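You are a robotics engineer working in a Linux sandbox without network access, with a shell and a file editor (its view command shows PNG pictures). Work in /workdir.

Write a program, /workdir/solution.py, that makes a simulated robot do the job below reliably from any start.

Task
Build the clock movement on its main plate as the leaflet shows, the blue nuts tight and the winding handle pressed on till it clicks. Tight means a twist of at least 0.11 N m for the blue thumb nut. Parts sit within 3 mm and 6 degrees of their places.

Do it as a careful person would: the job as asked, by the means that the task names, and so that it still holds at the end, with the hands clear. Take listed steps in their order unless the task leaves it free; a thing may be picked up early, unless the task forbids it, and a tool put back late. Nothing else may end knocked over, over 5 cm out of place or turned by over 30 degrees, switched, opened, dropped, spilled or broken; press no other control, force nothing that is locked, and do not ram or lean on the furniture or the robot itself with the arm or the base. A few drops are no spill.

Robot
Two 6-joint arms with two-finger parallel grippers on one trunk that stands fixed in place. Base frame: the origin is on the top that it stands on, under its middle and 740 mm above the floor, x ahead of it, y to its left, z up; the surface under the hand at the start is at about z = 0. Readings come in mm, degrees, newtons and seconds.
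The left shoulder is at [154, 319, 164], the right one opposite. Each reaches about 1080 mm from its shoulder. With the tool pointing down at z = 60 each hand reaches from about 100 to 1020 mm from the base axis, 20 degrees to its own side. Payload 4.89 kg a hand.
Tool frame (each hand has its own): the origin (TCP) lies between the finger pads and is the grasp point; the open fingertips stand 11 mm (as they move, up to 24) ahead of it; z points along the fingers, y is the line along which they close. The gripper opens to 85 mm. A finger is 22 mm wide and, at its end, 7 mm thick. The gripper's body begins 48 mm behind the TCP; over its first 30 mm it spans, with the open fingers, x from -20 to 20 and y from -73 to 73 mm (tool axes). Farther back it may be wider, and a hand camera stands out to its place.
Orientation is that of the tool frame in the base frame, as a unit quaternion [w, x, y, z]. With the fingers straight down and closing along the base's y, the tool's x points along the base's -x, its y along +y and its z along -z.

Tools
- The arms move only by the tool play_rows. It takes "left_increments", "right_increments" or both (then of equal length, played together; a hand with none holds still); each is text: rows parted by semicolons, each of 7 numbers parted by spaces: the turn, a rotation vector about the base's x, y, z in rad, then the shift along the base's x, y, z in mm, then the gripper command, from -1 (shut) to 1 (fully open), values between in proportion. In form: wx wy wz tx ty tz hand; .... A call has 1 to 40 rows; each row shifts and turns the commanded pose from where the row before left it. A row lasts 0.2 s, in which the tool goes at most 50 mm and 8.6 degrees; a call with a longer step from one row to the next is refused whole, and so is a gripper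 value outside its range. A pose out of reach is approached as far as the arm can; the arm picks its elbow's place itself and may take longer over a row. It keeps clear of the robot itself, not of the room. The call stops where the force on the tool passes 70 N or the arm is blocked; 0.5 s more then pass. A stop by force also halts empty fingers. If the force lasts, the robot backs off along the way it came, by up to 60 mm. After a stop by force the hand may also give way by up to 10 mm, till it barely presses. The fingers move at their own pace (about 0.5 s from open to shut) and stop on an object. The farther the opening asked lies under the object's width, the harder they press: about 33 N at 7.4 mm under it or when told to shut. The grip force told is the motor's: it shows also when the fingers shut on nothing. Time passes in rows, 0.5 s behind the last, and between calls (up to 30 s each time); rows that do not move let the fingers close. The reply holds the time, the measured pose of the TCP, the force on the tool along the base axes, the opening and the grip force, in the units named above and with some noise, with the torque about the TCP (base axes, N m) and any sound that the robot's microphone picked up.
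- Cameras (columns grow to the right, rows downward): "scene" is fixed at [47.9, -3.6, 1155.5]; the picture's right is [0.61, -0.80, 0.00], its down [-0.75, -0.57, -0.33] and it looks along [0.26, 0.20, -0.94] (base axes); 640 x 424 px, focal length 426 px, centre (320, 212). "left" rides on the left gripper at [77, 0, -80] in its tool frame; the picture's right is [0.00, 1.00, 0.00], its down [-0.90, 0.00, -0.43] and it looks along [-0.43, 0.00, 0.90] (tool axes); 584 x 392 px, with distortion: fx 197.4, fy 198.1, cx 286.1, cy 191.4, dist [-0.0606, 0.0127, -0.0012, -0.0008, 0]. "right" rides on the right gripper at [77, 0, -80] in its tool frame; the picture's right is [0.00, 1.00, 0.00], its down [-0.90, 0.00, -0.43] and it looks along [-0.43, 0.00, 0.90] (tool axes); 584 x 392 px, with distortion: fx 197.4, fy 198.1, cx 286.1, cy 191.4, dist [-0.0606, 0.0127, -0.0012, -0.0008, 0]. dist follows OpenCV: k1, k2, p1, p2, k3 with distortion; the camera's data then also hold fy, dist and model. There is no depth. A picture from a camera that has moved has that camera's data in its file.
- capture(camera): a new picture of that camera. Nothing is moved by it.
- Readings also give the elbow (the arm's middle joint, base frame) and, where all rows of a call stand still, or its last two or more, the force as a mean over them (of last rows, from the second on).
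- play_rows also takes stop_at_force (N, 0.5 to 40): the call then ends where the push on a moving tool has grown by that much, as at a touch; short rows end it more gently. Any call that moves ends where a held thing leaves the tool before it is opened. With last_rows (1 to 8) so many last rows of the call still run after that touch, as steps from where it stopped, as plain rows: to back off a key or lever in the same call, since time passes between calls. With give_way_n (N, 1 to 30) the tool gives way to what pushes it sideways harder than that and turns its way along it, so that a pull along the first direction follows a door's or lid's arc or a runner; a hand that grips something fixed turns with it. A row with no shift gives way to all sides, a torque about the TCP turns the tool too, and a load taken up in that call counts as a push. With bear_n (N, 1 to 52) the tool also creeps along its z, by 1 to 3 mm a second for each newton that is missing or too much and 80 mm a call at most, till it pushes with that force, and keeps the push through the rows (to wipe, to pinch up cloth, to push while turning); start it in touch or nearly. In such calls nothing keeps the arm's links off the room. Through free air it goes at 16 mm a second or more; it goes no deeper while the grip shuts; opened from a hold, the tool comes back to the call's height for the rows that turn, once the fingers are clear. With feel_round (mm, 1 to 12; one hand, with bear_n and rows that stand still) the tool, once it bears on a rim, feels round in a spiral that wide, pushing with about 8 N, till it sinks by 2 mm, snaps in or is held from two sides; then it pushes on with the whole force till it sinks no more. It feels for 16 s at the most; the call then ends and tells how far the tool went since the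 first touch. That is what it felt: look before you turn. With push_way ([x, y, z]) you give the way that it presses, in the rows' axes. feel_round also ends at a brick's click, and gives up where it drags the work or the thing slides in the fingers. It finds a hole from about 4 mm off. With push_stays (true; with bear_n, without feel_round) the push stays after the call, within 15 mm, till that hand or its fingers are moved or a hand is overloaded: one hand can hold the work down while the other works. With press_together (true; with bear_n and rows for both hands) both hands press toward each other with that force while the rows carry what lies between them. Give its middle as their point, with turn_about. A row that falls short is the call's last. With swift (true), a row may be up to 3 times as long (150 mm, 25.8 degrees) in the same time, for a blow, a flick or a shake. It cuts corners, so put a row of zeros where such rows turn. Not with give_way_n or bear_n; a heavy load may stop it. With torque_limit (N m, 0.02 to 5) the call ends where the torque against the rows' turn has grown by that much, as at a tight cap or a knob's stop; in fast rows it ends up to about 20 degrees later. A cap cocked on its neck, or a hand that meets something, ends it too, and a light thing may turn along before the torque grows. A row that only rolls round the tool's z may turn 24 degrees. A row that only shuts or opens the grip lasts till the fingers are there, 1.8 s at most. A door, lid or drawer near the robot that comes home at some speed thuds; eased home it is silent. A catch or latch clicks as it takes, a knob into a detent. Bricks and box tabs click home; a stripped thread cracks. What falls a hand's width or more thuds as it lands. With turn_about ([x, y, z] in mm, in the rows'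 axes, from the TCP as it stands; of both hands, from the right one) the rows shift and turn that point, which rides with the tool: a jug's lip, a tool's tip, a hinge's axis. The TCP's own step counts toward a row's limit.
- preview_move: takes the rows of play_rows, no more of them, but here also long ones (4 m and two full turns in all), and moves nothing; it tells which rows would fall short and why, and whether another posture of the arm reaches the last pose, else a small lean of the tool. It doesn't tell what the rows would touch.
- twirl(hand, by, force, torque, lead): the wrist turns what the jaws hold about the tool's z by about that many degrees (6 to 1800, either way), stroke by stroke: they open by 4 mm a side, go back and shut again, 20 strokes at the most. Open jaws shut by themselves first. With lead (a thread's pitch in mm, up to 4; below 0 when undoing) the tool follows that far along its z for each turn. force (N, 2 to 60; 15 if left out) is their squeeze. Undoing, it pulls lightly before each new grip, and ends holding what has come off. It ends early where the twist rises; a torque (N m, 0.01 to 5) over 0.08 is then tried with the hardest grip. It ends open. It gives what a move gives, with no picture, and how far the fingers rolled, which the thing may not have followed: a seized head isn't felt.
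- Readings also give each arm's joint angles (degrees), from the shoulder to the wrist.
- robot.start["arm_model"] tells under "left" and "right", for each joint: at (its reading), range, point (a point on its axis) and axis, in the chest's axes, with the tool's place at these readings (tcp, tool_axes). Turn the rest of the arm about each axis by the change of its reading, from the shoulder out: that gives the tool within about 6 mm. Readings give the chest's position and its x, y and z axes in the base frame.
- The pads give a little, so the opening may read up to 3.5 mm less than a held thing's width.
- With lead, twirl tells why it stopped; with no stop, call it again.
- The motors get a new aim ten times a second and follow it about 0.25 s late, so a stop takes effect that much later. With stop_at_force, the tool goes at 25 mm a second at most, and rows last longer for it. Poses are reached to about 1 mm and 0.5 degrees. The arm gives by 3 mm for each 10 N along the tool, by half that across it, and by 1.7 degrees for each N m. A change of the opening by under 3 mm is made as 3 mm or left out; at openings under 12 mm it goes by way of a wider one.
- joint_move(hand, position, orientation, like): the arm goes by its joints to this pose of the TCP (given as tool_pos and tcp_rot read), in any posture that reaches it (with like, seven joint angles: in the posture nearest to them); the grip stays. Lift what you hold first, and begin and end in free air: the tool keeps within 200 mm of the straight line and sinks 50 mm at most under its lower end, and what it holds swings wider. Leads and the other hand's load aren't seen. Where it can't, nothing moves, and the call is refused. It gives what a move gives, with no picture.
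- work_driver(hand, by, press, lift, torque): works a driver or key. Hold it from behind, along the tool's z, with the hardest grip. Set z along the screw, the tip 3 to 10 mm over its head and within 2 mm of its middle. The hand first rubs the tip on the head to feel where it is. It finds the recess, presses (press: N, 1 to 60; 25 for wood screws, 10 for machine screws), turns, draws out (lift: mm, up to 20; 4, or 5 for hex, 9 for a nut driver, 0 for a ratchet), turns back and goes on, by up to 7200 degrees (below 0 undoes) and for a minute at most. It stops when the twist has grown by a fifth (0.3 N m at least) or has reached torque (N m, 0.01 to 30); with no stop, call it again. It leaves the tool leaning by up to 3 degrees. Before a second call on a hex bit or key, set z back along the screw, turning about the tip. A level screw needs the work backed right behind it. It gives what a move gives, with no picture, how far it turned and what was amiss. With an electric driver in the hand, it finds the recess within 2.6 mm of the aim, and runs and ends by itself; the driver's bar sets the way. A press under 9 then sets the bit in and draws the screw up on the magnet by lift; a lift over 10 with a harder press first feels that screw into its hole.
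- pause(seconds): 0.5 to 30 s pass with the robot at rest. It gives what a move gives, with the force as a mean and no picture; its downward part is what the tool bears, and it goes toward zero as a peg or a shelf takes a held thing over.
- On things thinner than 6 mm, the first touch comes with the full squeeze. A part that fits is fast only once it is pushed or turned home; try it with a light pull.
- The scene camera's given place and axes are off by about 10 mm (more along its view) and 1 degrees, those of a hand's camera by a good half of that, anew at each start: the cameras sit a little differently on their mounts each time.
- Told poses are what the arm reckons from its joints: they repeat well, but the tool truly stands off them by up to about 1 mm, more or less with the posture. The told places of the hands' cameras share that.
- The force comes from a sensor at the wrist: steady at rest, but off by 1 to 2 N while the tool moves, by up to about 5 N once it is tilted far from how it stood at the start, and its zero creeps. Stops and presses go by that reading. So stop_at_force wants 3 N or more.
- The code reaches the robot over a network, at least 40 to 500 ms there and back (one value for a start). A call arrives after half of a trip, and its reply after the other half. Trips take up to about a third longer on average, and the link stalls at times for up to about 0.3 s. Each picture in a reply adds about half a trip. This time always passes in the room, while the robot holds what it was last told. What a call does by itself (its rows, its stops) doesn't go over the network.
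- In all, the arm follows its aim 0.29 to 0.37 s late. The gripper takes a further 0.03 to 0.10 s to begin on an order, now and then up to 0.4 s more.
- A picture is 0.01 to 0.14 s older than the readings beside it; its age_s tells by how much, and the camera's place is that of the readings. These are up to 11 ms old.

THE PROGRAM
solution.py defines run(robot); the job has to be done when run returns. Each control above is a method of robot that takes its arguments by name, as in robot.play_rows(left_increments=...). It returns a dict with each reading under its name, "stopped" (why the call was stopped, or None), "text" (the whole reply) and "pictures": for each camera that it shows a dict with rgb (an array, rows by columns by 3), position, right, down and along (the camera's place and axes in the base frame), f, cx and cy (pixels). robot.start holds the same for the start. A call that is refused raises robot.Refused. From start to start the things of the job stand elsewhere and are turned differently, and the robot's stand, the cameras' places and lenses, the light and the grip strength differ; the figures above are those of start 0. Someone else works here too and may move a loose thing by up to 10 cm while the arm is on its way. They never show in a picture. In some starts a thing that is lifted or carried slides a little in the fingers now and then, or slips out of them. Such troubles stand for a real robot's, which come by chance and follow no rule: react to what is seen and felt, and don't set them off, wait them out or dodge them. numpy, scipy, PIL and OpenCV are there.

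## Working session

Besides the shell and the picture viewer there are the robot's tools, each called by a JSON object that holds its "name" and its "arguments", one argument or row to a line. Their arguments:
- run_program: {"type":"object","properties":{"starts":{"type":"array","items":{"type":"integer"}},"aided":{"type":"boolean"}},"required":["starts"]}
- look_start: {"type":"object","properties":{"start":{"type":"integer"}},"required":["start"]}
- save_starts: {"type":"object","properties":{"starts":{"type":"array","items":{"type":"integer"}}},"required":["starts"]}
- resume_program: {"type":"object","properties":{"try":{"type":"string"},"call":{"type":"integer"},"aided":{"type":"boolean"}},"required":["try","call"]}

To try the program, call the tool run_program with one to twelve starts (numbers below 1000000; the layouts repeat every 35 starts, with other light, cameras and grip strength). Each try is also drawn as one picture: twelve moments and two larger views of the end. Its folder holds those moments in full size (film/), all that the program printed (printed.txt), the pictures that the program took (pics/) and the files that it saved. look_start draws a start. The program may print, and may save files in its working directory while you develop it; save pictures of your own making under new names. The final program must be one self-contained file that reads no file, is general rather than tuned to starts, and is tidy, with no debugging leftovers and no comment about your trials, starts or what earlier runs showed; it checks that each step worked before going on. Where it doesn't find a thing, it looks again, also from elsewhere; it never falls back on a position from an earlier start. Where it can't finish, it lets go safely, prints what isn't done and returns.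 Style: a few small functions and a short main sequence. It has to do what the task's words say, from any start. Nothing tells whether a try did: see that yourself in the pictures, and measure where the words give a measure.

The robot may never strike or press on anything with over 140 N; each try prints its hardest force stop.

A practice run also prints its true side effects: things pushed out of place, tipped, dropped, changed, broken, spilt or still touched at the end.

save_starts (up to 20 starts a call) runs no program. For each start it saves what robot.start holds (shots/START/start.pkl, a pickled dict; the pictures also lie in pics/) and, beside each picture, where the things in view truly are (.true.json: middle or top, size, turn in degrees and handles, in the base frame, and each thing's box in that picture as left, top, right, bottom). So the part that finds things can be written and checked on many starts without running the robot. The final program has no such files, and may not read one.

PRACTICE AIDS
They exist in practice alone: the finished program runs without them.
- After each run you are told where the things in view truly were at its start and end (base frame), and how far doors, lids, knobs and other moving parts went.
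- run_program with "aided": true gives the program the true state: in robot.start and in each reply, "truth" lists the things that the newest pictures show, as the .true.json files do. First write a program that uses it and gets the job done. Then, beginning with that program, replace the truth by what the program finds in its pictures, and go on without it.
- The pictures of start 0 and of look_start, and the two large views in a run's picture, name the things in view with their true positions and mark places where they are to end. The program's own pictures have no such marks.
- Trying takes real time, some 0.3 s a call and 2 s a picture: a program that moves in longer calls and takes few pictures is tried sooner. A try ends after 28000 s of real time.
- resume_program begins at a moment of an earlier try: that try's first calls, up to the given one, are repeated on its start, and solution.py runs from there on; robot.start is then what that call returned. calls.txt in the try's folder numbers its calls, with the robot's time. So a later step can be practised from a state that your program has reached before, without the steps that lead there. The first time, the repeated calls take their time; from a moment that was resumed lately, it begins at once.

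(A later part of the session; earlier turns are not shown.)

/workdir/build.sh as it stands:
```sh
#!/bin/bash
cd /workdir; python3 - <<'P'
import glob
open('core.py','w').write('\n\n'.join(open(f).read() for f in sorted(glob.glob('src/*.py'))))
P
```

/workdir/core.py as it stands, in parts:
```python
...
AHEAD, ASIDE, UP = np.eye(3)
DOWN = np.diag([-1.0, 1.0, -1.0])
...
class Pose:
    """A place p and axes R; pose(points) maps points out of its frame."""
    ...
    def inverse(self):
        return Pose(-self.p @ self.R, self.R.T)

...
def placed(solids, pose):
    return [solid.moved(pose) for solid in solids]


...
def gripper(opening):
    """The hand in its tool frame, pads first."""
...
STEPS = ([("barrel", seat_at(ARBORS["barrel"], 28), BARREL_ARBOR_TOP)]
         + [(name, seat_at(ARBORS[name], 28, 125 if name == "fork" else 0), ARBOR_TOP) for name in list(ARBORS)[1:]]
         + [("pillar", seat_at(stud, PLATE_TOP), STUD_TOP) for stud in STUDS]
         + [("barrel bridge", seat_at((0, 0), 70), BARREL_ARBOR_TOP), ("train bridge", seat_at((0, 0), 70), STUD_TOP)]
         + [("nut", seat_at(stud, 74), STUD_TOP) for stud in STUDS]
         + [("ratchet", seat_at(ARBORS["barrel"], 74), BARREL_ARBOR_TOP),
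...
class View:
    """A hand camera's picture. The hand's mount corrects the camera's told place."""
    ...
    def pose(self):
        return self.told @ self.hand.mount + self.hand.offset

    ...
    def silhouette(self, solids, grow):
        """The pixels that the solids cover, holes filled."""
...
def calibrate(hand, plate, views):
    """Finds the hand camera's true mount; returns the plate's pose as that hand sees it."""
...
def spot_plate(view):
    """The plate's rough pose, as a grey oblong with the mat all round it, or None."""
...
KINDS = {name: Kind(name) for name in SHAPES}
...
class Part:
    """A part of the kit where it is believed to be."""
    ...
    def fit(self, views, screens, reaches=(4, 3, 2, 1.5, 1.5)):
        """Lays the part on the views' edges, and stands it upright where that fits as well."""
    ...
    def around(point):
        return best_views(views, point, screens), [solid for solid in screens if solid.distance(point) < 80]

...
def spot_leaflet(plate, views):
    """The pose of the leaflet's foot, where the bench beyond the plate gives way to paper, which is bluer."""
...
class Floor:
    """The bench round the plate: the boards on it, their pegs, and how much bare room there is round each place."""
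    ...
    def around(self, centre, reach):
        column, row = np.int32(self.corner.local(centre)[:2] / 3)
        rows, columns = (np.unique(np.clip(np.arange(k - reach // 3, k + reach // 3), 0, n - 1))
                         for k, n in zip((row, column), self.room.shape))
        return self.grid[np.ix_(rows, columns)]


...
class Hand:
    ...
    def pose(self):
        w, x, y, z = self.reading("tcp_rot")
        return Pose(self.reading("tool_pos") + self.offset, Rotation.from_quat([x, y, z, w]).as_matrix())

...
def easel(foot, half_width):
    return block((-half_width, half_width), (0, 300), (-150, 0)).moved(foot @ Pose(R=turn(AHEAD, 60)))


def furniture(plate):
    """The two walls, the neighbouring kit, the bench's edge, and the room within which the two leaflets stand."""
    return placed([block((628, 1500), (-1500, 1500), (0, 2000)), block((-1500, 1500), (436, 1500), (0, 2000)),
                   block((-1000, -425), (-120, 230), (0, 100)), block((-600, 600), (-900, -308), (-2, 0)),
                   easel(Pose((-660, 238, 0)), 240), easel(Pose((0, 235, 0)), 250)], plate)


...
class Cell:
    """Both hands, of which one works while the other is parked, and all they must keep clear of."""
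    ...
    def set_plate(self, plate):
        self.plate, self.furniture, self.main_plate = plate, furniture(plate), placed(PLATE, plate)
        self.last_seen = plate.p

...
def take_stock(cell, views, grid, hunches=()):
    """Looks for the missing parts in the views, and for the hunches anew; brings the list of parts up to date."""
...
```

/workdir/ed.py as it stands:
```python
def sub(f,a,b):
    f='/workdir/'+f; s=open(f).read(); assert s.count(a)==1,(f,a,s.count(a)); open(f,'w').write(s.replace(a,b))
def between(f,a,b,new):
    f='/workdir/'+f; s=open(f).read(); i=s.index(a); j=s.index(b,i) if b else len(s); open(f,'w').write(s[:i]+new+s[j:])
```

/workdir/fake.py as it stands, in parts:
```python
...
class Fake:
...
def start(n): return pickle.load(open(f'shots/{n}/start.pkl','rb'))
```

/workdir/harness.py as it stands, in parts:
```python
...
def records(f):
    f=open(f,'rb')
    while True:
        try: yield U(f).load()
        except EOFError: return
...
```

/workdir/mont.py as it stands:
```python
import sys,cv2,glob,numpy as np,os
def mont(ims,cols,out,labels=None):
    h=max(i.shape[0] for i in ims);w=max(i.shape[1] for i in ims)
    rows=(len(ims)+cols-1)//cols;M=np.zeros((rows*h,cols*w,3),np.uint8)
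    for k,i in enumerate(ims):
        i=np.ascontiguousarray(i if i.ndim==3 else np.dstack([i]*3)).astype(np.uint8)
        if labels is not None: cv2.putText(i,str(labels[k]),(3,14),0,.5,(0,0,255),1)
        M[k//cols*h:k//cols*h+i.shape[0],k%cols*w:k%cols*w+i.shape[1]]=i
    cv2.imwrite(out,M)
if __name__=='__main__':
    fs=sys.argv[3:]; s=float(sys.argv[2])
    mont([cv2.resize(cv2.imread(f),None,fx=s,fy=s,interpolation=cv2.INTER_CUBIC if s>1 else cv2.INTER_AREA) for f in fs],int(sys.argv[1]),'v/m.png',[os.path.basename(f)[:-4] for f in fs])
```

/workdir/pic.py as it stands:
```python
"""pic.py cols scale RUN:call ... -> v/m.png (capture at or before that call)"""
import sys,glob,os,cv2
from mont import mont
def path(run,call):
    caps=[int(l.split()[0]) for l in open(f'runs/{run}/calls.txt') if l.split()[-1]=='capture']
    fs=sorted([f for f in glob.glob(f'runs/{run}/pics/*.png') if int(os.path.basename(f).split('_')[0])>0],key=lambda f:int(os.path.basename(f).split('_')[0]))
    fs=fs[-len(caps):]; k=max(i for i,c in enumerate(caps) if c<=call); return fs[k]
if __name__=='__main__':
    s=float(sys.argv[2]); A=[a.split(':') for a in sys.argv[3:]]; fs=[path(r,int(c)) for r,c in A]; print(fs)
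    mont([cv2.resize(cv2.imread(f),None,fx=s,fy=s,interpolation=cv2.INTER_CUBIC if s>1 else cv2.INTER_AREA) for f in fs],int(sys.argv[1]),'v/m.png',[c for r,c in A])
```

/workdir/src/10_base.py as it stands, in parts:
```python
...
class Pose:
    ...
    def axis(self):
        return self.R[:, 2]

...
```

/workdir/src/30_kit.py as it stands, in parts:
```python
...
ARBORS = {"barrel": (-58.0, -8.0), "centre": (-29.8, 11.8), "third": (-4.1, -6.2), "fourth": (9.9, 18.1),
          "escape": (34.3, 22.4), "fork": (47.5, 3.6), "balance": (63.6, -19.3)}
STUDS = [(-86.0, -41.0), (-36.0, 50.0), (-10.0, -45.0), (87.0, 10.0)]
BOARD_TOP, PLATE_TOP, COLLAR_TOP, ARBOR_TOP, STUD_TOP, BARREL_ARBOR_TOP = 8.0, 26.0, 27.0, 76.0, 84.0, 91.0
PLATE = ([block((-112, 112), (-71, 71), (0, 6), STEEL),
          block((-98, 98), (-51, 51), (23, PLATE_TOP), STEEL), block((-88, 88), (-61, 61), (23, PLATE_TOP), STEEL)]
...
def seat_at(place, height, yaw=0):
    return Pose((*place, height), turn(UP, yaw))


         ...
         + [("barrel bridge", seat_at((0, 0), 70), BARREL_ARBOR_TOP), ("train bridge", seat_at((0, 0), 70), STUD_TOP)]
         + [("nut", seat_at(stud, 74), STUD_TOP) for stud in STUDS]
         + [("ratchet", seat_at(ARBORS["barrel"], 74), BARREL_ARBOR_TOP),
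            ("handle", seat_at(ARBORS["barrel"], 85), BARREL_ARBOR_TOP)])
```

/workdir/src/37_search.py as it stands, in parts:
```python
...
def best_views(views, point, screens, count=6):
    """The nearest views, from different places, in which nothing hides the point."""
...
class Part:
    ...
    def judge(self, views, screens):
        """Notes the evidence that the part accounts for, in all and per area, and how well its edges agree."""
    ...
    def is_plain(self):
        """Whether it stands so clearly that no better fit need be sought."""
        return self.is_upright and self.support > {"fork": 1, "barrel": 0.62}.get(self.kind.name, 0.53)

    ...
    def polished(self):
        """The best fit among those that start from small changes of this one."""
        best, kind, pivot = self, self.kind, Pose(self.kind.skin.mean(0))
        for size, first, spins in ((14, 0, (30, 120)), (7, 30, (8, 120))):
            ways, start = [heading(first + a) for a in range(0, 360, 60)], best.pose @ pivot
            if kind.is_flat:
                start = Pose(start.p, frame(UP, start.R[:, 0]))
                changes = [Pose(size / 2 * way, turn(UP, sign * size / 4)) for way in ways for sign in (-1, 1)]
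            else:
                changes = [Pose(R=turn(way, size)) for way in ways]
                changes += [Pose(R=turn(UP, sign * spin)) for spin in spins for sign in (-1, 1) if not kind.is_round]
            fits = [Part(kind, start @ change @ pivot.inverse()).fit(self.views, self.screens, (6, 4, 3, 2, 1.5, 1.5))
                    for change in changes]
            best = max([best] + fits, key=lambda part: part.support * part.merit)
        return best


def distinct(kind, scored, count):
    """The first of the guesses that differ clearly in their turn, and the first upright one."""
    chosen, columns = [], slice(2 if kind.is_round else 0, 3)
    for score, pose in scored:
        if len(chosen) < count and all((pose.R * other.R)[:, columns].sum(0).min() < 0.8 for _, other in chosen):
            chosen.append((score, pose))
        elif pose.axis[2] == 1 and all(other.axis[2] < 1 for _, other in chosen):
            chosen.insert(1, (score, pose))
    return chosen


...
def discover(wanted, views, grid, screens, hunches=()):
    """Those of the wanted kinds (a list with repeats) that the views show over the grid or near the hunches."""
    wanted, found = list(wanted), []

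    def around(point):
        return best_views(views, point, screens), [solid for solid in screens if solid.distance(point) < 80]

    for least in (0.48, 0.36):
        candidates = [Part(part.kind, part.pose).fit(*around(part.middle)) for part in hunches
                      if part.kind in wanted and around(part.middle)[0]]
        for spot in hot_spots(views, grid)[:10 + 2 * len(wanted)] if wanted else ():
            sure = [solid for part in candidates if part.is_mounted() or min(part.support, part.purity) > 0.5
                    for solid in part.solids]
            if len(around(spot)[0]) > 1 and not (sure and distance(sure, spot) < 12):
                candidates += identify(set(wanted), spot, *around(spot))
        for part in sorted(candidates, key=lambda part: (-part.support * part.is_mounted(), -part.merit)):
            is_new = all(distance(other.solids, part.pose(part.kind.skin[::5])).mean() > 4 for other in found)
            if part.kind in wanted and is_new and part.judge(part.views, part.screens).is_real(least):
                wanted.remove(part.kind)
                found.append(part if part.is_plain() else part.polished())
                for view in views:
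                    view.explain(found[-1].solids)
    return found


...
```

View /workdir/v/m.png

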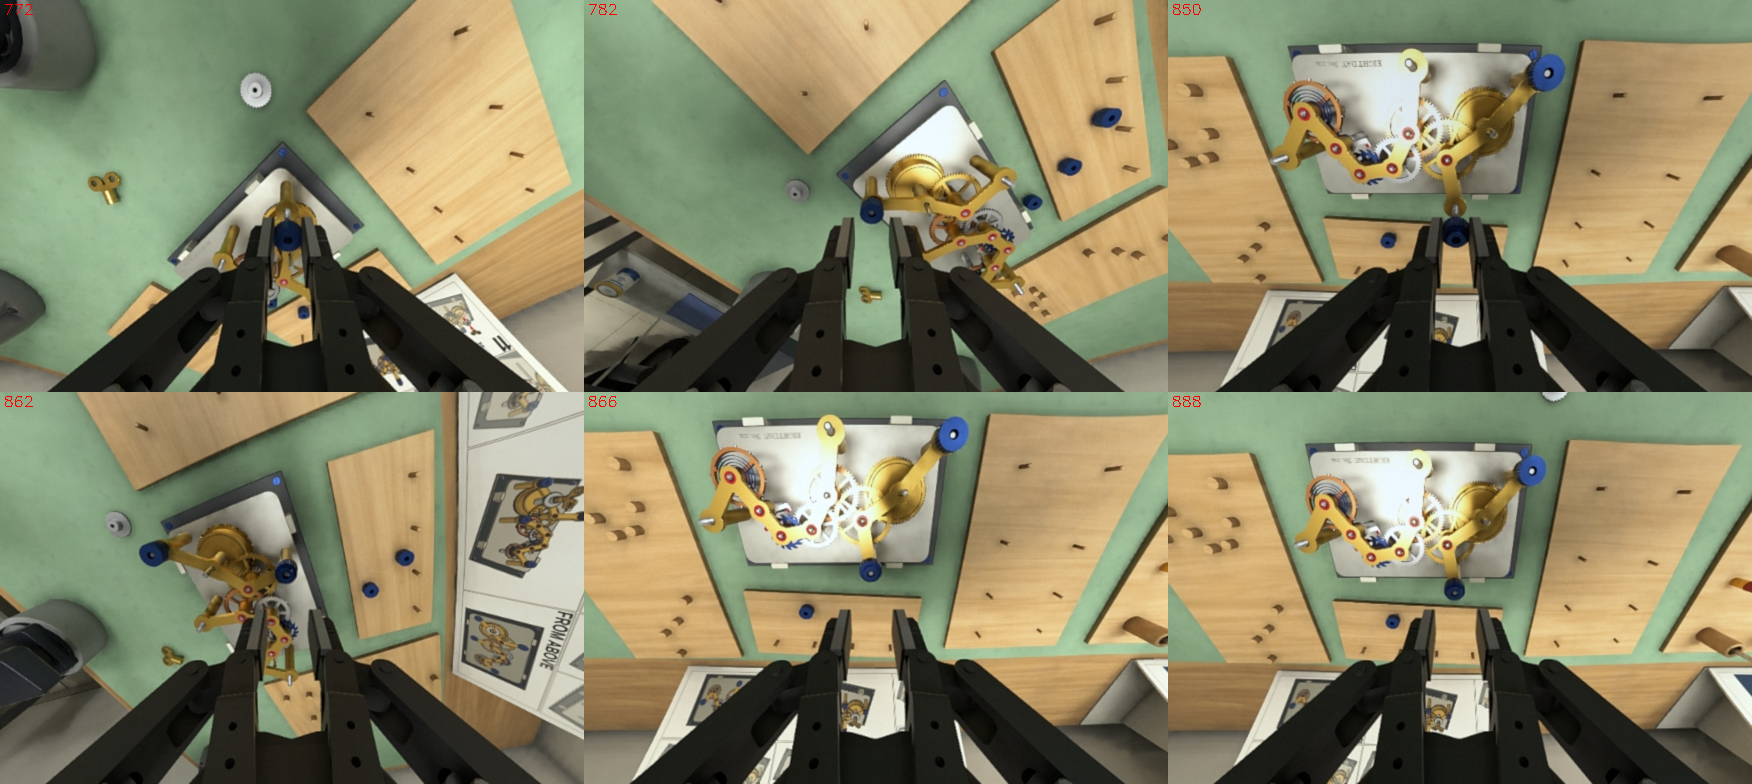

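```bash
cd /workdir && cp solution.py sol034.py && cat > solution.py <<'P'
def run(robot):
    r=robot.start
    print('start',r['left_tool_pos'],r['left_ft_force'],r['left_grip_width'],r['stopped'])
    for i in range(3):
        r=robot.twirl(hand='left',by=900,force=15,torque=0.16,lead=1.5)
        print(i,r['left_tool_pos'],r['left_ft_force'],r['left_grip_width'],r['stopped'],r.get('heard'))
        print(r['text'][:120],'...',r['text'][-420:])
P
```

```text
(no output)
```

{"name": "resume_program", "arguments": {
  "try": "034_start230",
  "call": 850
}}

```text
start 230: the program ran to its end; ended at 1746 s after 3 calls; force stops 0; side effects: none; picture: runs/035_start230/film.png
truly, at the start (base frame, mm): mainspring barrel middle [96.0, 132.0, 21.0], turned 124.0 degrees; centre wheel middle [286.0, 234.0, 29.0], turned -160.0 degrees; third wheel middle [466.0, 281.0, 29.0], turned -3.0 degrees; fourth wheel middle [311.0, 308.0, 21.0], turned 47.0 degrees; escape wheel middle [477.0, 181.0, 29.0], turned -25.0 degrees; pallet fork middle [303.0, 84.0, 21.0], turned 45.0 degrees; balance wheel middle [374.0, 308.0, 21.0], turned -73.0 degrees; ratchet wheel middle [170.0, 97.0, 6.0], turned 53.0 degrees; barrel bridge middle [454.0, -260.0, 20.0], turned -88.0 degrees; train bridge middle [289.0, -287.0, 20.0], turned -88.0 degrees; brass pillar middle [412.0, 94.0, 22.0], turned 91.0 degrees; brass pillar middle [503.0, 94.0, 6.0], turned 178.0 degrees; brass pillar middle [343.0, -134.0, 28.0], turned 141.0 degrees; brass pillar middle [389.0, 72.0, 10.0], turned 115.0 degrees; blue thumb nut middle [376.0, -98.0, 7.0], turned 2.0 degrees; blue thumb nut middle [422.0, -75.0, 15.0], turned 91.0 degrees
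truly, at the end (base frame, mm): mainspring barrel middle [284.0, 28.0, 49.0], turned 95.0 degrees; centre wheel middle [304.0, 0.0, 49.0], turned -128.0 degrees; third wheel middle [286.0, -26.0, 49.0], turned -50.0 degrees; fourth wheel middle [310.0, -40.0, 49.0], turned 100.0 degrees; escape wheel middle [315.0, -64.0, 49.0], turned 6.0 degrees; pallet fork middle [291.0, -80.0, 49.0], turned 35.0 degrees; balance wheel middle [273.0, -93.0, 49.0], turned -112.0 degrees; ratchet wheel middle [170.0, 97.0, 6.0], turned 53.0 degrees; barrel bridge middle [297.0, 28.0, 72.0], turned -90.0 degrees; train bridge middle [280.0, -68.0, 72.0], turned -90.0 degrees; brass pillar middle [342.0, 6.0, 48.0], turned 65.0 degrees; brass pillar middle [302.0, -117.0, 48.0], turned -3.0 degrees; brass pillar middle [251.0, 56.0, 48.0], turned -128.0 degrees; brass pillar middle [247.0, -20.0, 48.0], turned 97.0 degrees; blue thumb nut middle [342.0, 6.0, 81.0], turned 57.0 degrees; blue thumb nut middle [422.0, -75.0, 15.0], turned 91.0 degrees
start [342.5, 5.9, 109.9] [0.9, 0.3, 0.6] 17.9 stopped in row 4 (left hand): the force on the tool changed by as much as was asked; the commanded pose now lies on the row's line, as far along as the tool got
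0 [342.4, 5.7, 107.8] [0.7, 0.3, 1.2] 12.0 the grip shut on nothing None
time: 1637.4
left_tool_pos: [342.4, 5.7, 107.8]
left_tcp_rot: [0.001, 0.089, 0.996, 0.002]
left_ft_force: [0.7, 0.3, 1.2 ... 1]
right_ft_force: [-0.2, 0.0, -0.1]
right_mean force: [-0.37, 0.12, -0.1]
right_torque: [-0.04, -0.05, -0.01]
right_grip_width: 8.1
right_gripper_force: 0.1
right_joint angles: [90.2, -0.2, 0.0, 27.9, 27.7, 89.9, 0.4]
right_elbow: [53.1, -421.9, 588.9]
chest position: [-0.1, -0.2, 164.0]
chest axes: [[1.0, 0.0, 0.0], [0.0, 1.0, 0.0], [0.0, 0.0, 1.0]]
fingers rolled: 190.0
strokes: 2
stopped: the grip shut on nothing
1 [342.5, 4.6, 108.5] [1.0, 0.7, 0.9] 18.7 None None
time: 1688.0
left_tool_pos: [342.5, 4.6, 108.5]
left_tcp_rot: [-0.002, 0.996, -0.089, 0.006]
left_ft_force: [1.0, 0.7, 0 ... t_tcp_rot: [0.0, -0.706, 0.708, 0.001]
right_ft_force: [-0.2, 0.0, 0.0]
right_mean force: [-0.39, 0.1, 0.01]
right_torque: [-0.04, -0.04, -0.01]
right_grip_width: 8.1
right_gripper_force: 0.1
right_joint angles: [90.2, -0.2, 0.0, 27.9, 27.7, 89.9, 0.4]
right_elbow: [53.1, -421.9, 588.9]
chest position: [-0.1, -0.2, 164.0]
chest axes: [[1.0, 0.0, 0.0], [0.0, 1.0, 0.0], [0.0, 0.0, 1.0]]
fingers rolled: 900.0
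strokes: 6
2 [341.3, 5.1, 108.3] [0.9, 0.6, 1.2] 18.7 None None
time: 1746.0
left_tool_pos: [341.3, 5.1, 108.3]
left_tcp_rot: [-0.009, 0.996, -0.092, 0.003]
left_ft_force: [0.9, 0.6, 1 ... cp_rot: [0.0, -0.706, 0.708, 0.001]
right_ft_force: [-0.5, -0.3, -0.1]
right_mean force: [-0.36, 0.0, -0.05]
right_torque: [-0.01, -0.09, -0.01]
right_grip_width: 8.1
right_gripper_force: 0.0
right_joint angles: [90.2, -0.2, 0.0, 27.9, 27.7, 89.9, 0.4]
right_elbow: [53.1, -421.9, 588.9]
chest position: [-0.1, -0.2, 164.0]
chest axes: [[1.0, 0.0, 0.0], [0.0, 1.0, 0.0], [0.0, 0.0, 1.0]]
fingers rolled: 900.0
strokes: 6
```

```bash
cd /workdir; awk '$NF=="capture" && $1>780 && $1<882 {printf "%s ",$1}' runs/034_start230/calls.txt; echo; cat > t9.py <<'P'
import cv2,numpy as np,sys
from pic import path
from mont import mont
run=sys.argv[1]; caps=[int(l.split()[0]) for l in open(f'runs/{run}/calls.txt') if l.split()[-1]=='capture']
caps=[c for c in caps if int(sys.argv[2])<=c<=int(sys.argv[3])]
out=[]
for c in caps:
    im=cv2.imread(path(run,c)); out.append(cv2.resize(im[110:270,206:366],None,fx=1.9,fy=1.9,interpolation=cv2.INTER_CUBIC))
mont(out,6,'v/m.png',[str(c) for c in caps])
P
python3 t9.py 034_start230 781 882
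```

```text
783 786 789 794 809 812 815 818 821 824 827 832 843 861 864 867 870 873 876 881 
```

View /workdir/v/m.png

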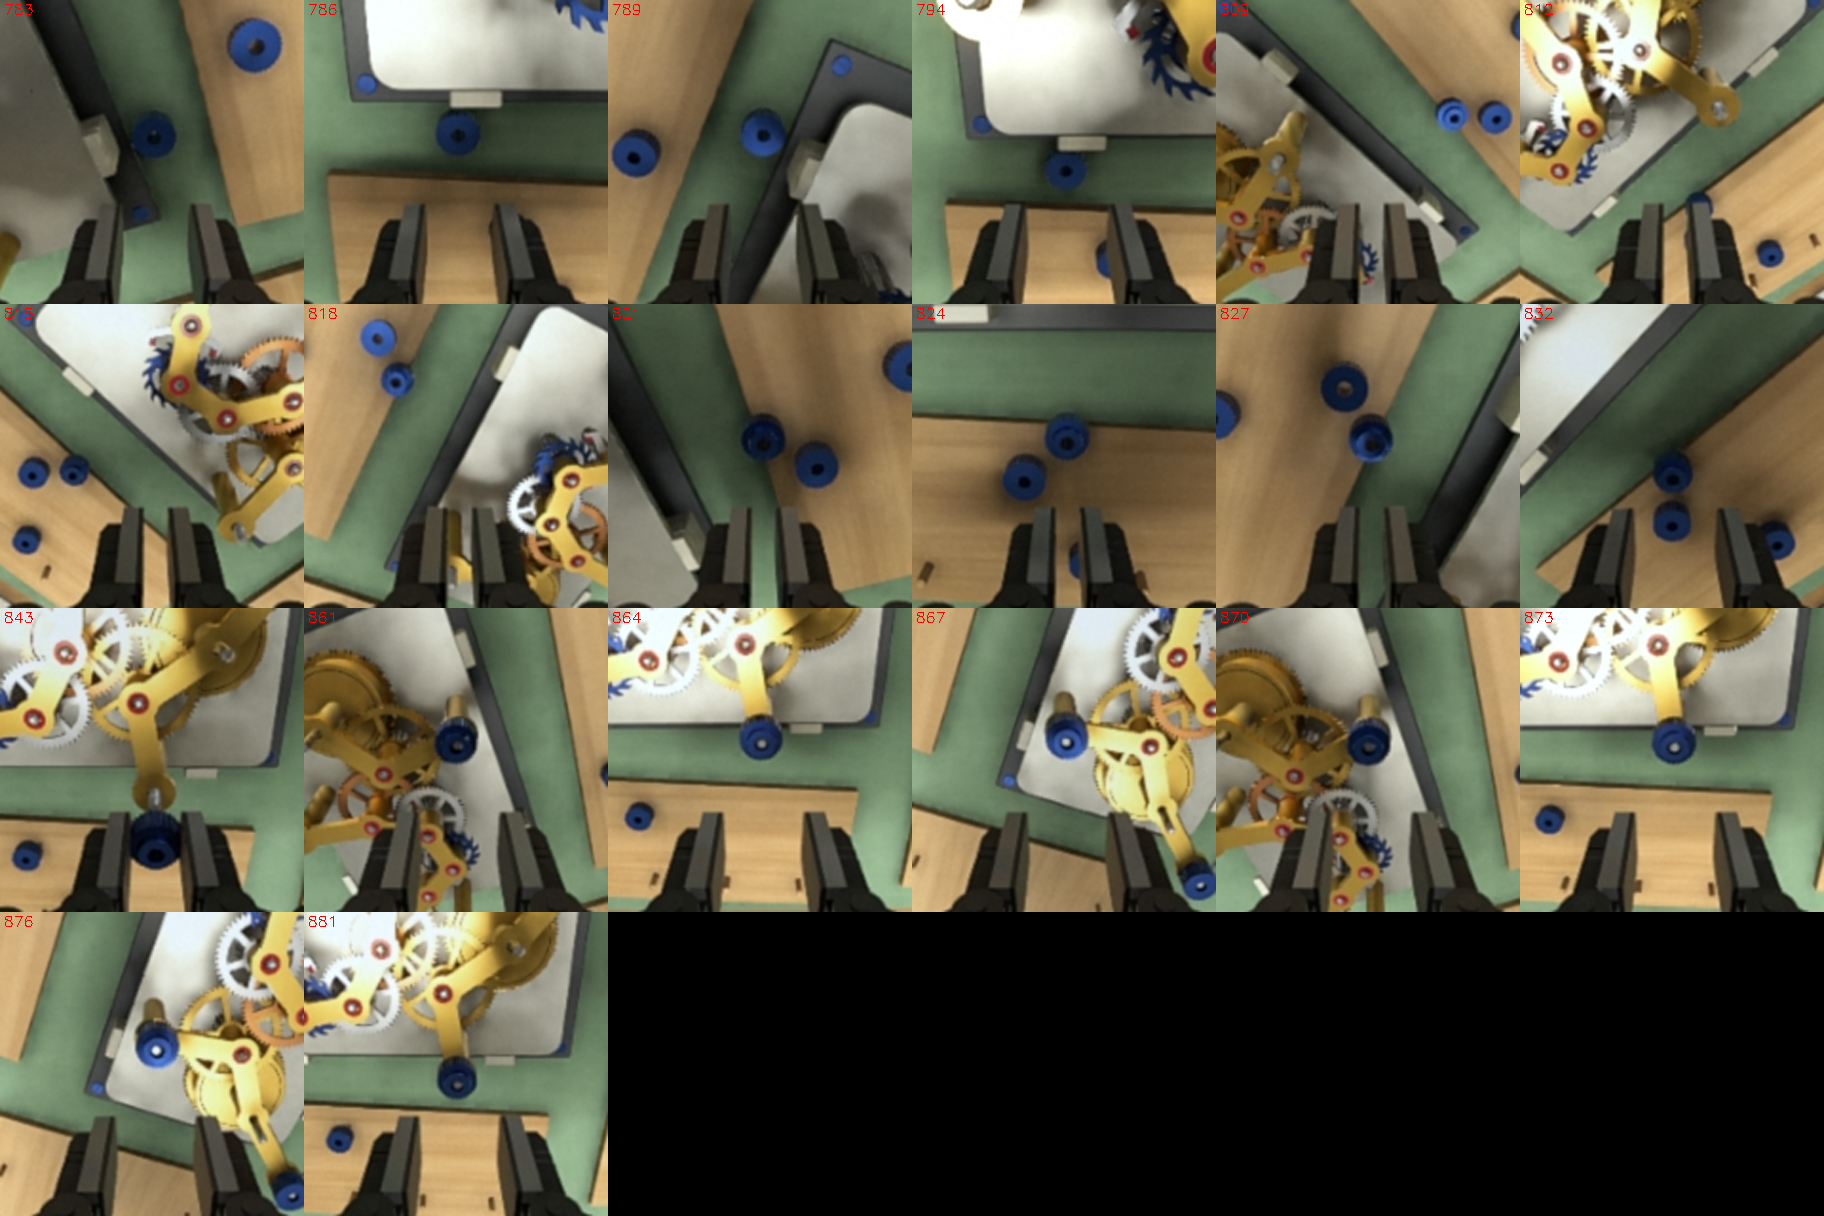

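```bash
cd /workdir; ls runs/034_start230/pics | head -12; cat runs/034_start230/pics/821_left.json; echo; cat sv.py | head -30; awk '$NF=="capture" && $1<130 {printf "%s ",$1}' runs/034_start230/calls.txt; ls runs/034_start230/pics/*.png | wc -l; grep -c capture runs/034_start230/calls.txt
```

```text
000_left.json
000_left.png
000_right.json
000_right.png
000_scene.json
000_scene.png
013_left.json
013_left.png
016_left.json
016_left.png
020_left.json
020_left.png
{"position": [196.5, 109.6, 202.1], "right": [0.7034, 0.7108, 0.0054], "down": [0.6414, -0.6379, 0.4262], "along": [0.3064, -0.2964, -0.9046], "f": 197.4, "cx": 286.1, "cy": 191.4, "fy": 198.1, "dist": [-0.0606, 0.0127, -0.0012, -0.0008, 0], "model": "radial", "age_s": 0.024}
"""load survey data"""
from dv import *
def load(n):
    f=sorted(glob.glob(f'runs/0[12]*_start{n}/survey.pkl'))[-1]; d=pickle.load(open(f,'rb')); H={}
    for s,(a,b,c,e) in d['hands'].items():
        h=fakehand(); h.mount=Pose(a,b); h.plate=Pose(c,e); h.side=s; H[s]=h
    V=[]
    for cam,pic,p,R,w,tag in d['log']:
        h=H[cam]; h.pose=Pose(p,R); h.width=w; v=View(pic,h); v.tag=tag; V.append(v)
    for h in H.values(): h.offset=(H['left'].plate.p-h.plate.p)*(1,1,0)-h.plate.p[2]*UP
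    return types.SimpleNamespace(views=V,hands=H,truth=d['truth'],start=d['start'],plate=H['left'].plate+H['left'].offset)
KIND={'mainspring barrel':'barrel','centre wheel':'centre','third wheel':'third','fourth wheel':'fourth','escape wheel':'escape','pallet fork':'fork','balance wheel':'balance','ratchet wheel':'ratchet','barrel bridge':'barrel bridge','train bridge':'train bridge','brass pillar':'pillar','blue thumb nut':'nut','winding handle':'handle'}
def things(d): return [(KIND[t['name']],t) for t in d.truth if t['name'] in KIND]
def pool(f,xs):
    from multiprocessing import Pool
    cv2.setNumThreads(1)
    with Pool(2) as p:
        yield from p.imap(f,xs)
def depthmap(v,solids,grow=0.):
    D=np.full(v.rgb.shape[:2],np.inf,np.float32); L=np.full(D.shape,-1)
    if not hasattr(v,'allrays'): v.allrays=v.rays(np.dstack(np.meshgrid(np.arange(584),np.arange(392)))).astype(np.float32)
    for s in solids:
        c=s.pose((s.half+grow)*np.array(list(itertools.product((-1,1),repeat=3))))
        if (v.pose.local(c)[:,2]<20).any(): w=np.s_[:,:]
        else:
            px=v.project(c); a=np.clip(px.min(0).astype(int)-6,0,v.size); b=np.clip(px.max(0).astype(int)+7,0,v.size); w=np.s_[a[1]:b[1],a[0]:b[0]]
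            if (b<=a).any(): continue
        e=s.entry(v.pose.p,v.allrays[w],grow); m=e<D[w]; D[w][m]=e[m]; L[w][m]=-2 if s.colour is None else s.colour
    return D,L
BODY=STAND+[drum(156,0,235,at=(60,y)) for y in(420,-420)]
11 14 17 20 23 26 29 32 35 38 41 44 47 50 53 60 63 66 69 72 75 78 81 84 87 90 93 96 99 102 105 108 111 116 127 273
270
```

```bash
cd /workdir && cat > ol.py <<'P'
"""offline loader for self-contained runs: load(run) -> views by call, cell"""
import sys,os,json,glob,pickle,types
from core import *
import fake
from pic import path
np.set_printoptions(precision=1,suppress=True,linewidth=200)
CAM=Pose((77,0,-80),Rotation.from_matrix(np.array([[0,1,0],[-.9,0,-.43],[-.43,0,.9]]).T).as_matrix())
def caps(run): return [int(l.split()[0]) for l in open(f'runs/{run}/calls.txt') if l.split()[-1]=='capture']
def view(run,call,H,width=None):
    f=path(run,call); pic=json.load(open(f[:-3]+'json')); pic['rgb']=cv2.imread(f)[...,::-1]; h=H[f[:-4].split('_')[-1]]
    R=Rotation.from_matrix(np.array([pic['right'],pic['down'],pic['along']]).T).as_matrix()
    h.pose=Pose(pic['position'],R)@CAM.inverse()+h.offset; h.width=width or 85; v=View(pic,h)
    if width is None:
        best=[]
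        for w in (0,8,12,18,22,26,30,38,48,60,85):
            pads=placed(gripper(w)[2:4],h.pose); best.append((v.rgb[v.silhouette(pads,0)].mean(),w))
        h.width=min(best)[1]; v=View(pic,h)
    v.call=call; return v
def load(run,n,last):
    H={s:types.SimpleNamespace(mount=Pose(),offset=np.zeros(3),side=s) for s in('left','right')}
    fn=f'v/ol_{run}.pkl'
    if not os.path.exists(fn):
        V=[view(run,c,H,85) for c in caps(run) if c<=last]; L=[v for v in V if v.hand.side=='left']; R=[v for v in V if v.hand.side=='right']
        plate=calibrate(H['left'],spot_plate(L[0]),L[1:8]); H['right'].offset=plate.p-calibrate(H['right'],plate,R[:7]).p
        pickle.dump((H,plate,Floor(plate,V[1:]),spot_leaflet(plate,V[1:])),open(fn,'wb'))
    H,plate,floor,leaf=pickle.load(open(fn,'rb'))
    cell=Cell(fake.Fake(fake.start(n))); cell.set_plate(plate); cell.floor=floor; cell.furniture[-1]=easel(leaf,215)
    return cell,lambda *calls,width=None:[view(run,c,H,width) for c in calls]
def sp(p): return '%s %s t%.0f su%.2f pu%.2f sc%.0f'%(p.kind.name,p.middle,p.pose.tilt,p.support,p.purity,p.score)
P
cat > t10.py <<'P'
from ol import *
cell,V=load('034_start230',20,105); print(cell.plate.p)
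K=KINDS['nut']; FLIP=Pose(2*K.middle*UP,DOWN)
for calls,place in (((809,812,815,818),(410,-50,8)),((821,824,827),(410,-50,8)),((783,786,789),(376,-98,0))):
    views=V(*calls); cell.parts=[]; cell.built=[Part(KINDS[n],cell.plate@s) for n,s,e in STEPS[:14]]
    for p in take_stock(cell,views,cell.floor.around(np.array(place),80)):
        if p.kind is K:
            q=Part(K,p.pose@FLIP).fit(p.views,p.screens); print(calls[0],sp(p),'| flipped',sp(q))
P
export OMP_NUM_THREADS=1 OPENBLAS_NUM_THREADS=1; time python3 t10.py
```

```text
[292.7 -30.5  -0. ]
809 nut [422.5 -75.2  14.3] t0 su0.84 pu2.08 sc595 | flipped nut [422.5 -75.2  18.9] t173 su0.65 pu0.00 sc0
809 nut [467.2 -47.5  14.1] t0 su0.84 pu1.85 sc480 | flipped nut [467.2 -47.5  18.3] t178 su0.66 pu0.00 sc0
809 nut [405.4 -57.7  10.4] t0 su0.68 pu2.13 sc462 | flipped nut [405.4 -57.7  14.9] t179 su0.65 pu0.00 sc0
821 nut [466.8 -47.4  14.9] t0 su0.85 pu2.02 sc594 | flipped nut [466.8 -47.4  19.1] t178 su0.64 pu0.00 sc0
821 nut [422.3 -75.1  14.6] t0 su0.77 pu1.98 sc574 | flipped nut [422.3 -75.1  18.9] t179 su0.58 pu0.00 sc0
821 nut [405.3 -57.5  10.8] t0 su0.67 pu1.79 sc518 | flipped nut [405.3 -57.5  15. ] t178 su0.63 pu0.00 sc0
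783 nut [422.2 -75.1  14.4] t0 su0.82 pu2.10 sc611 | flipped nut [422.2 -75.1  18.5] t178 su0.61 pu0.00 sc0
783 nut [376.2 -98.5   6.9] t0 su0.75 pu2.25 sc654 | flipped nut [376.1 -98.5  11.2] t177 su0.55 pu0.00 sc0
real	0m15.217s
user	0m14.810s
sys	0m0.399s
```

```bash
cd /workdir && cat > e1.py <<'P'
from ed import *
f='src/37_search.py'
sub(f,'''            best = max([best] + fits, key=lambda part: part.support * part.merit)
        return best
''','''            best = max([best] + fits, key=lambda part: part.support * part.merit)
        return best

    def right_way_up(self):
        """A standing nut looks much the same either way up, but only one way does it rest on what is under it."""
        def likelihood(part):
            off = np.abs(part.bottom - np.array([0, BOARD_TOP, PLATE_TOP, BRIDGE_TOP])).min()
            return part.support - 0.03 * min(off, 4) + 0.1 * (part.pose.tilt > 90)

        if self.kind.name != "nut" or abs(self.pose.axis[2]) < 0.95:
            return self
        flipped = self.pose @ Pose((0, 0, 17.3), DOWN)
        return max(self, Part(self.kind, flipped).fit(self.views, self.screens), key=likelihood)
''')
sub(f,"found.append(part if part.is_plain() else part.polished())","found.append((part if part.is_plain() else part.polished()).right_way_up())")
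sub('src/30_kit.py','''BOARD_TOP, PLATE_TOP, COLLAR_TOP, ARBOR_TOP, STUD_TOP, BARREL_ARBOR_TOP = 8.0, 26.0, 27.0, 76.0, 84.0, 91.0
''','''BOARD_TOP, PLATE_TOP, COLLAR_TOP, BRIDGE_TOP = 8.0, 26.0, 27.0, 74.0
ARBOR_TOP, STUD_TOP, BARREL_ARBOR_TOP = 76.0, 84.0, 91.0
''')
sub('src/30_kit.py','seat_at(stud, 74)','seat_at(stud, BRIDGE_TOP)')
sub('src/30_kit.py','seat_at(ARBORS["barrel"], 74)','seat_at(ARBORS["barrel"], BRIDGE_TOP)')
P
python3 e1.py; ./build.sh; cat > t11.py <<'P'
import glob
from harness import *
from multiprocessing import Pool
K=KINDS['nut']
def job(run):
    out=[]
    for r in records(run+'/rec.pkl'):
        if r['tag']=='stock':
            for k,p in r['found']:
                if k is K and p.tilt<15:
                    vs=best_views(r['views'],p(k.middle),[])
                    if len(vs)<2: continue
                    a=Part(K,p).judge(vs,[]); b=Part(K,p@Pose((0,0,17.3),DOWN)).fit(vs,[]); off=lambda q:min(4,np.abs(q.bottom-np.array([0,8,26,74])).min())
                    out.append((round(a.support-b.support-.03*(off(a)-off(b)),2),round(a.support-b.support,2),run[-3:],r['call'],round(a.bottom,1),round(a.support,2),round(p.tilt),round(b.pose.tilt)))
    return out
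R=sorted(sum(Pool(2).map(job,sorted(glob.glob('runs/03[123]*'))),[])); print(len(R))
for r in R[:8]: print(*r)
print(np.percentile([r[0] for r in R],(5,25,50)))
P
export OMP_NUM_THREADS=1 OPENBLAS_NUM_THREADS=1; python3 t11.py; cat > t10.py <<'P'
from ol import *
cell,V=load('034_start230',20,105)
K=KINDS['nut']
for calls,place in (((809,812,815,818),(410,-50,8)),((821,824,827),(410,-50,8)),((861,864,867),0),((870,873,876),0)):
    views=V(*calls); cell.parts=[]; cell.built=[Part(KINDS[n],cell.plate@s) for n,s,e in STEPS[:14]]
    seat=cell.plate@STEPS[14][1]; h=[] if place else [Part(K,seat+z*UP) for z in range(0,40,6)]
    for p in take_stock(cell,views,cell.floor.around(np.array(place or seat.p),80),h):
        if p.kind is K: print(calls[0],sp(p))
P
python3 t10.py
```

```text
85
0.21 0.14 t31 875 0.8 0.57 0 179
0.23 0.14 t31 907 0.6 0.57 0 176
0.23 0.18 231 674 1.0 0.69 0 178
0.24 0.16 214 738 0.6 0.79 0 178
0.25 0.14 t31 923 0.3 0.58 0 177
0.25 0.16 t10 765 7.7 0.66 0 174
0.25 0.2 239 806 1.4 0.77 0 178
0.26 0.14 t31 859 -0.0 0.56 0 176
[0.2 0.3 0.3]
809 nut [422.5 -75.2  14.3] t0 su0.84 pu2.08 sc595
809 nut [467.2 -47.5  14.1] t0 su0.84 pu1.85 sc480
809 nut [405.3 -57.7  15. ] t179 su0.65 pu2.14 sc447
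821 nut [466.8 -47.4  14.9] t0 su0.85 pu2.02 sc594
821 nut [422.3 -75.1  14.6] t0 su0.77 pu1.98 sc574
821 nut [405.3 -57.5  15. ] t178 su0.63 pu1.79 sc493
861 nut [342.3   5.3  80.9] t177 su0.60 pu0.96 sc23
861 nut [422.5 -75.   14.6] t0 su0.82 pu1.91 sc549
870 nut [342.2   5.3  80.4] t179 su0.66 pu0.93 sc21
870 nut [422.7 -75.4  13.7] t0 su0.82 pu1.93 sc557
```

```bash
cd /workdir && awk '$NF=="capture" && $1>95 && $1<420 {printf "%s ",$1}' runs/034_start232/calls.txt; echo; cat > t9.py <<'P'
import cv2,numpy as np,sys
from pic import path
from mont import mont
run=sys.argv[1]; caps=[int(l.split()[0]) for l in open(f'runs/{run}/calls.txt') if l.split()[-1]=='capture']
caps=[c for c in caps if int(sys.argv[2])<=c<=int(sys.argv[3])][:30]
mont([cv2.resize(cv2.imread(path(run,c))[:330,60:520],None,fx=.68,fy=.68,interpolation=cv2.INTER_AREA) for c in caps],6,'v/m.png',[str(c) for c in caps])
P
python3 t9.py 034_start232 175 330
```

```text
96 99 102 105 108 111 116 127 142 145 148 153 163 174 177 180 183 188 191 194 199 206 219 222 225 230 233 236 239 254 257 266 321 324 330 335 
```

View /workdir/v/m.png

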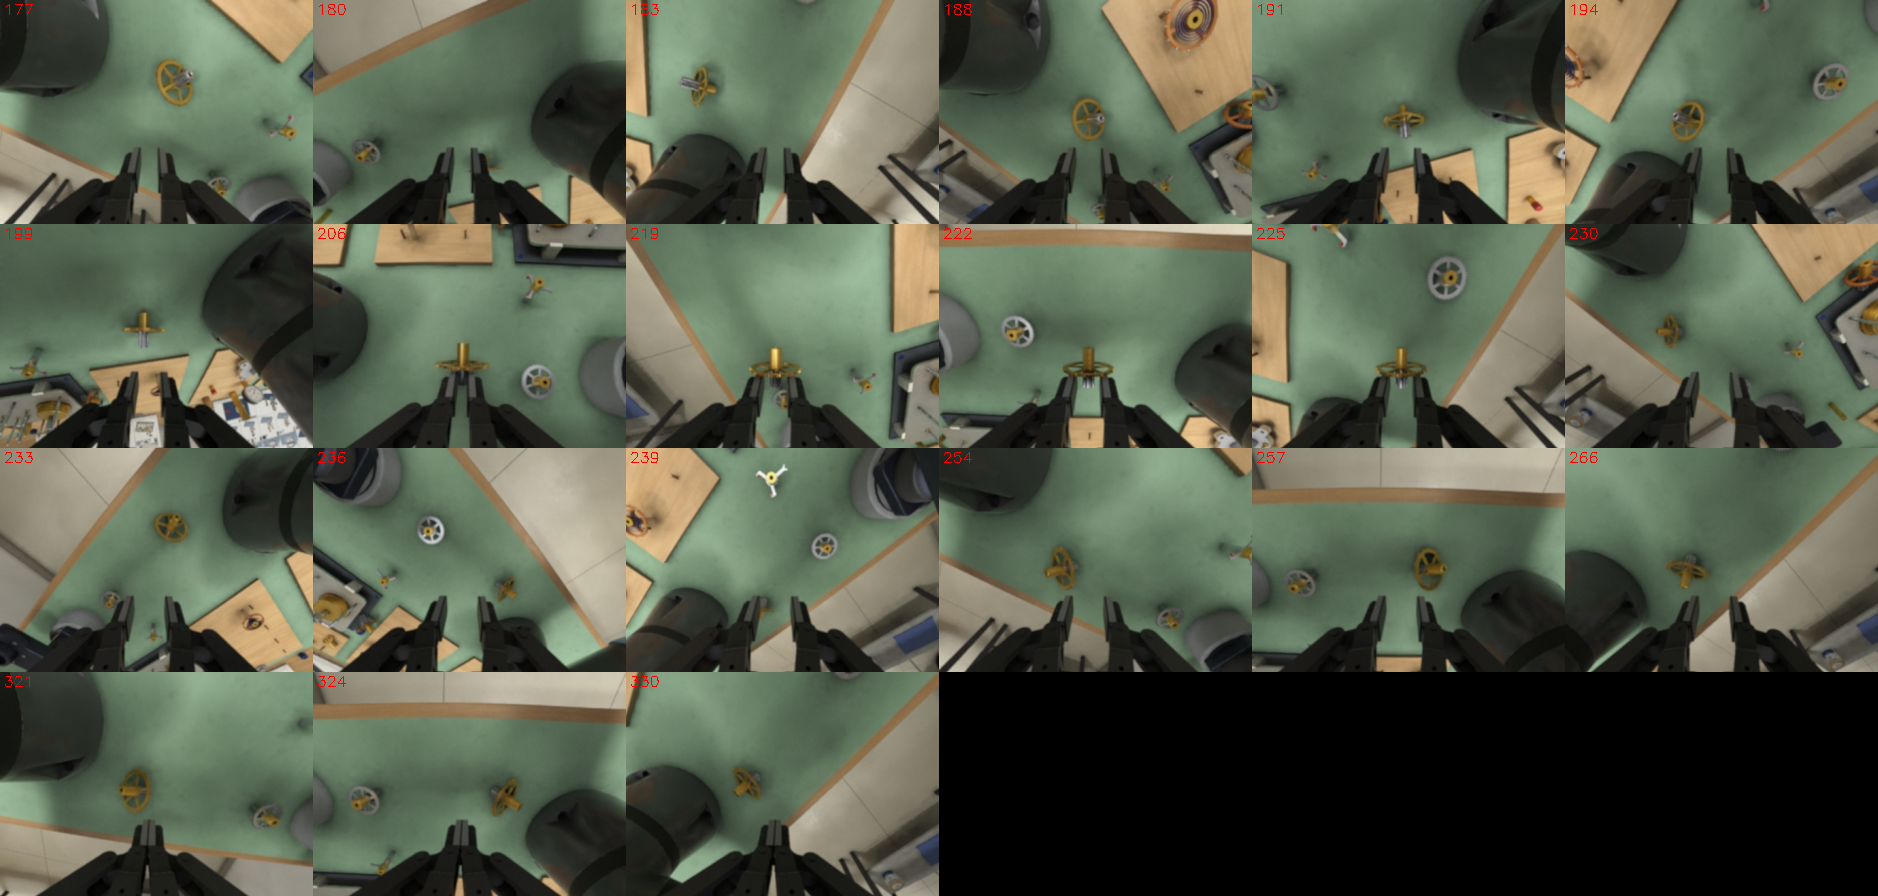

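```bash
cd /workdir; awk '$1>=199 && $1<=345 {printf "%s:%d:%s ",$1,$2,substr($4,1,2)} END{print ""}' runs/034_start232/calls.txt; cat > t9.py <<'P'
import cv2,numpy as np,sys
from pic import path
from mont import mont
run=sys.argv[1]; caps=list(map(int,sys.argv[2:]))
mont([cv2.resize(cv2.imread(path(run,c))[150:290,216:356],None,fx=3.2,fy=3.2,interpolation=cv2.INTER_CUBIC) for c in caps],4,'v/m.png',[str(c) for c in caps])
P
python3 t9.py 034_start232 206 219 222 225
```

```text
199:409:ca 200:411:pl 201:415:pl 202:417:pl 203:418:pl 204:419:pr 205:425:pl 206:425:ca 207:427:pl 208:428:pl 209:429:pl 210:431:pl 211:432:pl 212:436:pl 213:437:pl 214:439:pl 215:440:pl 216:442:pl 217:443:pr 218:447:pl 219:447:ca 220:447:pr 221:455:pl 222:455:ca 223:456:pr 224:460:pl 225:460:ca 226:462:pl 227:465:pl 228:465:pr 229:469:pl 230:469:ca 231:470:pr 232:478:pl 233:478:ca 234:478:pr 235:482:pl 236:482:ca 237:483:pr 238:486:pl 239:486:ca 240:500:pr 241:500:pr 242:500:pr 243:501:pr 244:501:pr 245:501:pr 246:501:pr 247:502:pr 248:502:pr 249:502:pr 250:502:pr 251:503:pr 252:503:pr 253:506:pl 254:507:ca 255:507:pr 256:514:pl 257:514:ca 258:514:pr 259:515:pr 260:515:pr 261:515:pr 262:515:pr 263:515:pr 264:516:pr 265:521:pl 266:521:ca 267:531:pr 268:531:pr 269:531:pr 270:532:pr 271:532:pr 272:532:pr 273:533:pr 274:533:pr 275:533:pr 276:534:pr 277:534:pr 278:534:pr 279:535:pr 280:535:pr 281:535:pr 282:536:pr 283:536:pr 284:536:pr 285:537:pr 286:537:pr 287:537:pr 288:538:pr 289:538:pr 290:538:pr 291:539:pr 292:539:pr 293:539:pr 294:540:pr 295:540:pr 296:540:pr 297:541:pr 298:541:pr 299:542:pr 300:542:pr 301:542:pr 302:543:pr 303:543:pr 304:543:pr 305:544:pr 306:545:pl 307:547:pl 308:549:pl 309:567:pr 310:570:pl 311:572:pl 312:576:pl 313:579:pl 314:581:pl 315:583:pl 316:587:pr 317:587:pr 318:588:pr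 319:588:pr 320:593:pl 321:593:ca 322:594:pr 323:600:pl 324:600:ca 325:601:pr 326:601:pr 327:601:pr 328:601:pr 329:606:pl 330:607:ca 331:614:pr 332:615:pr 333:615:pr 334:618:pl 335:619:ca 336:621:pl 337:622:pl 338:624:pl 339:625:pl 340:627:pl 341:630:pl 342:632:pl 343:633:pl 344:634:pl 345:639:pr 
```

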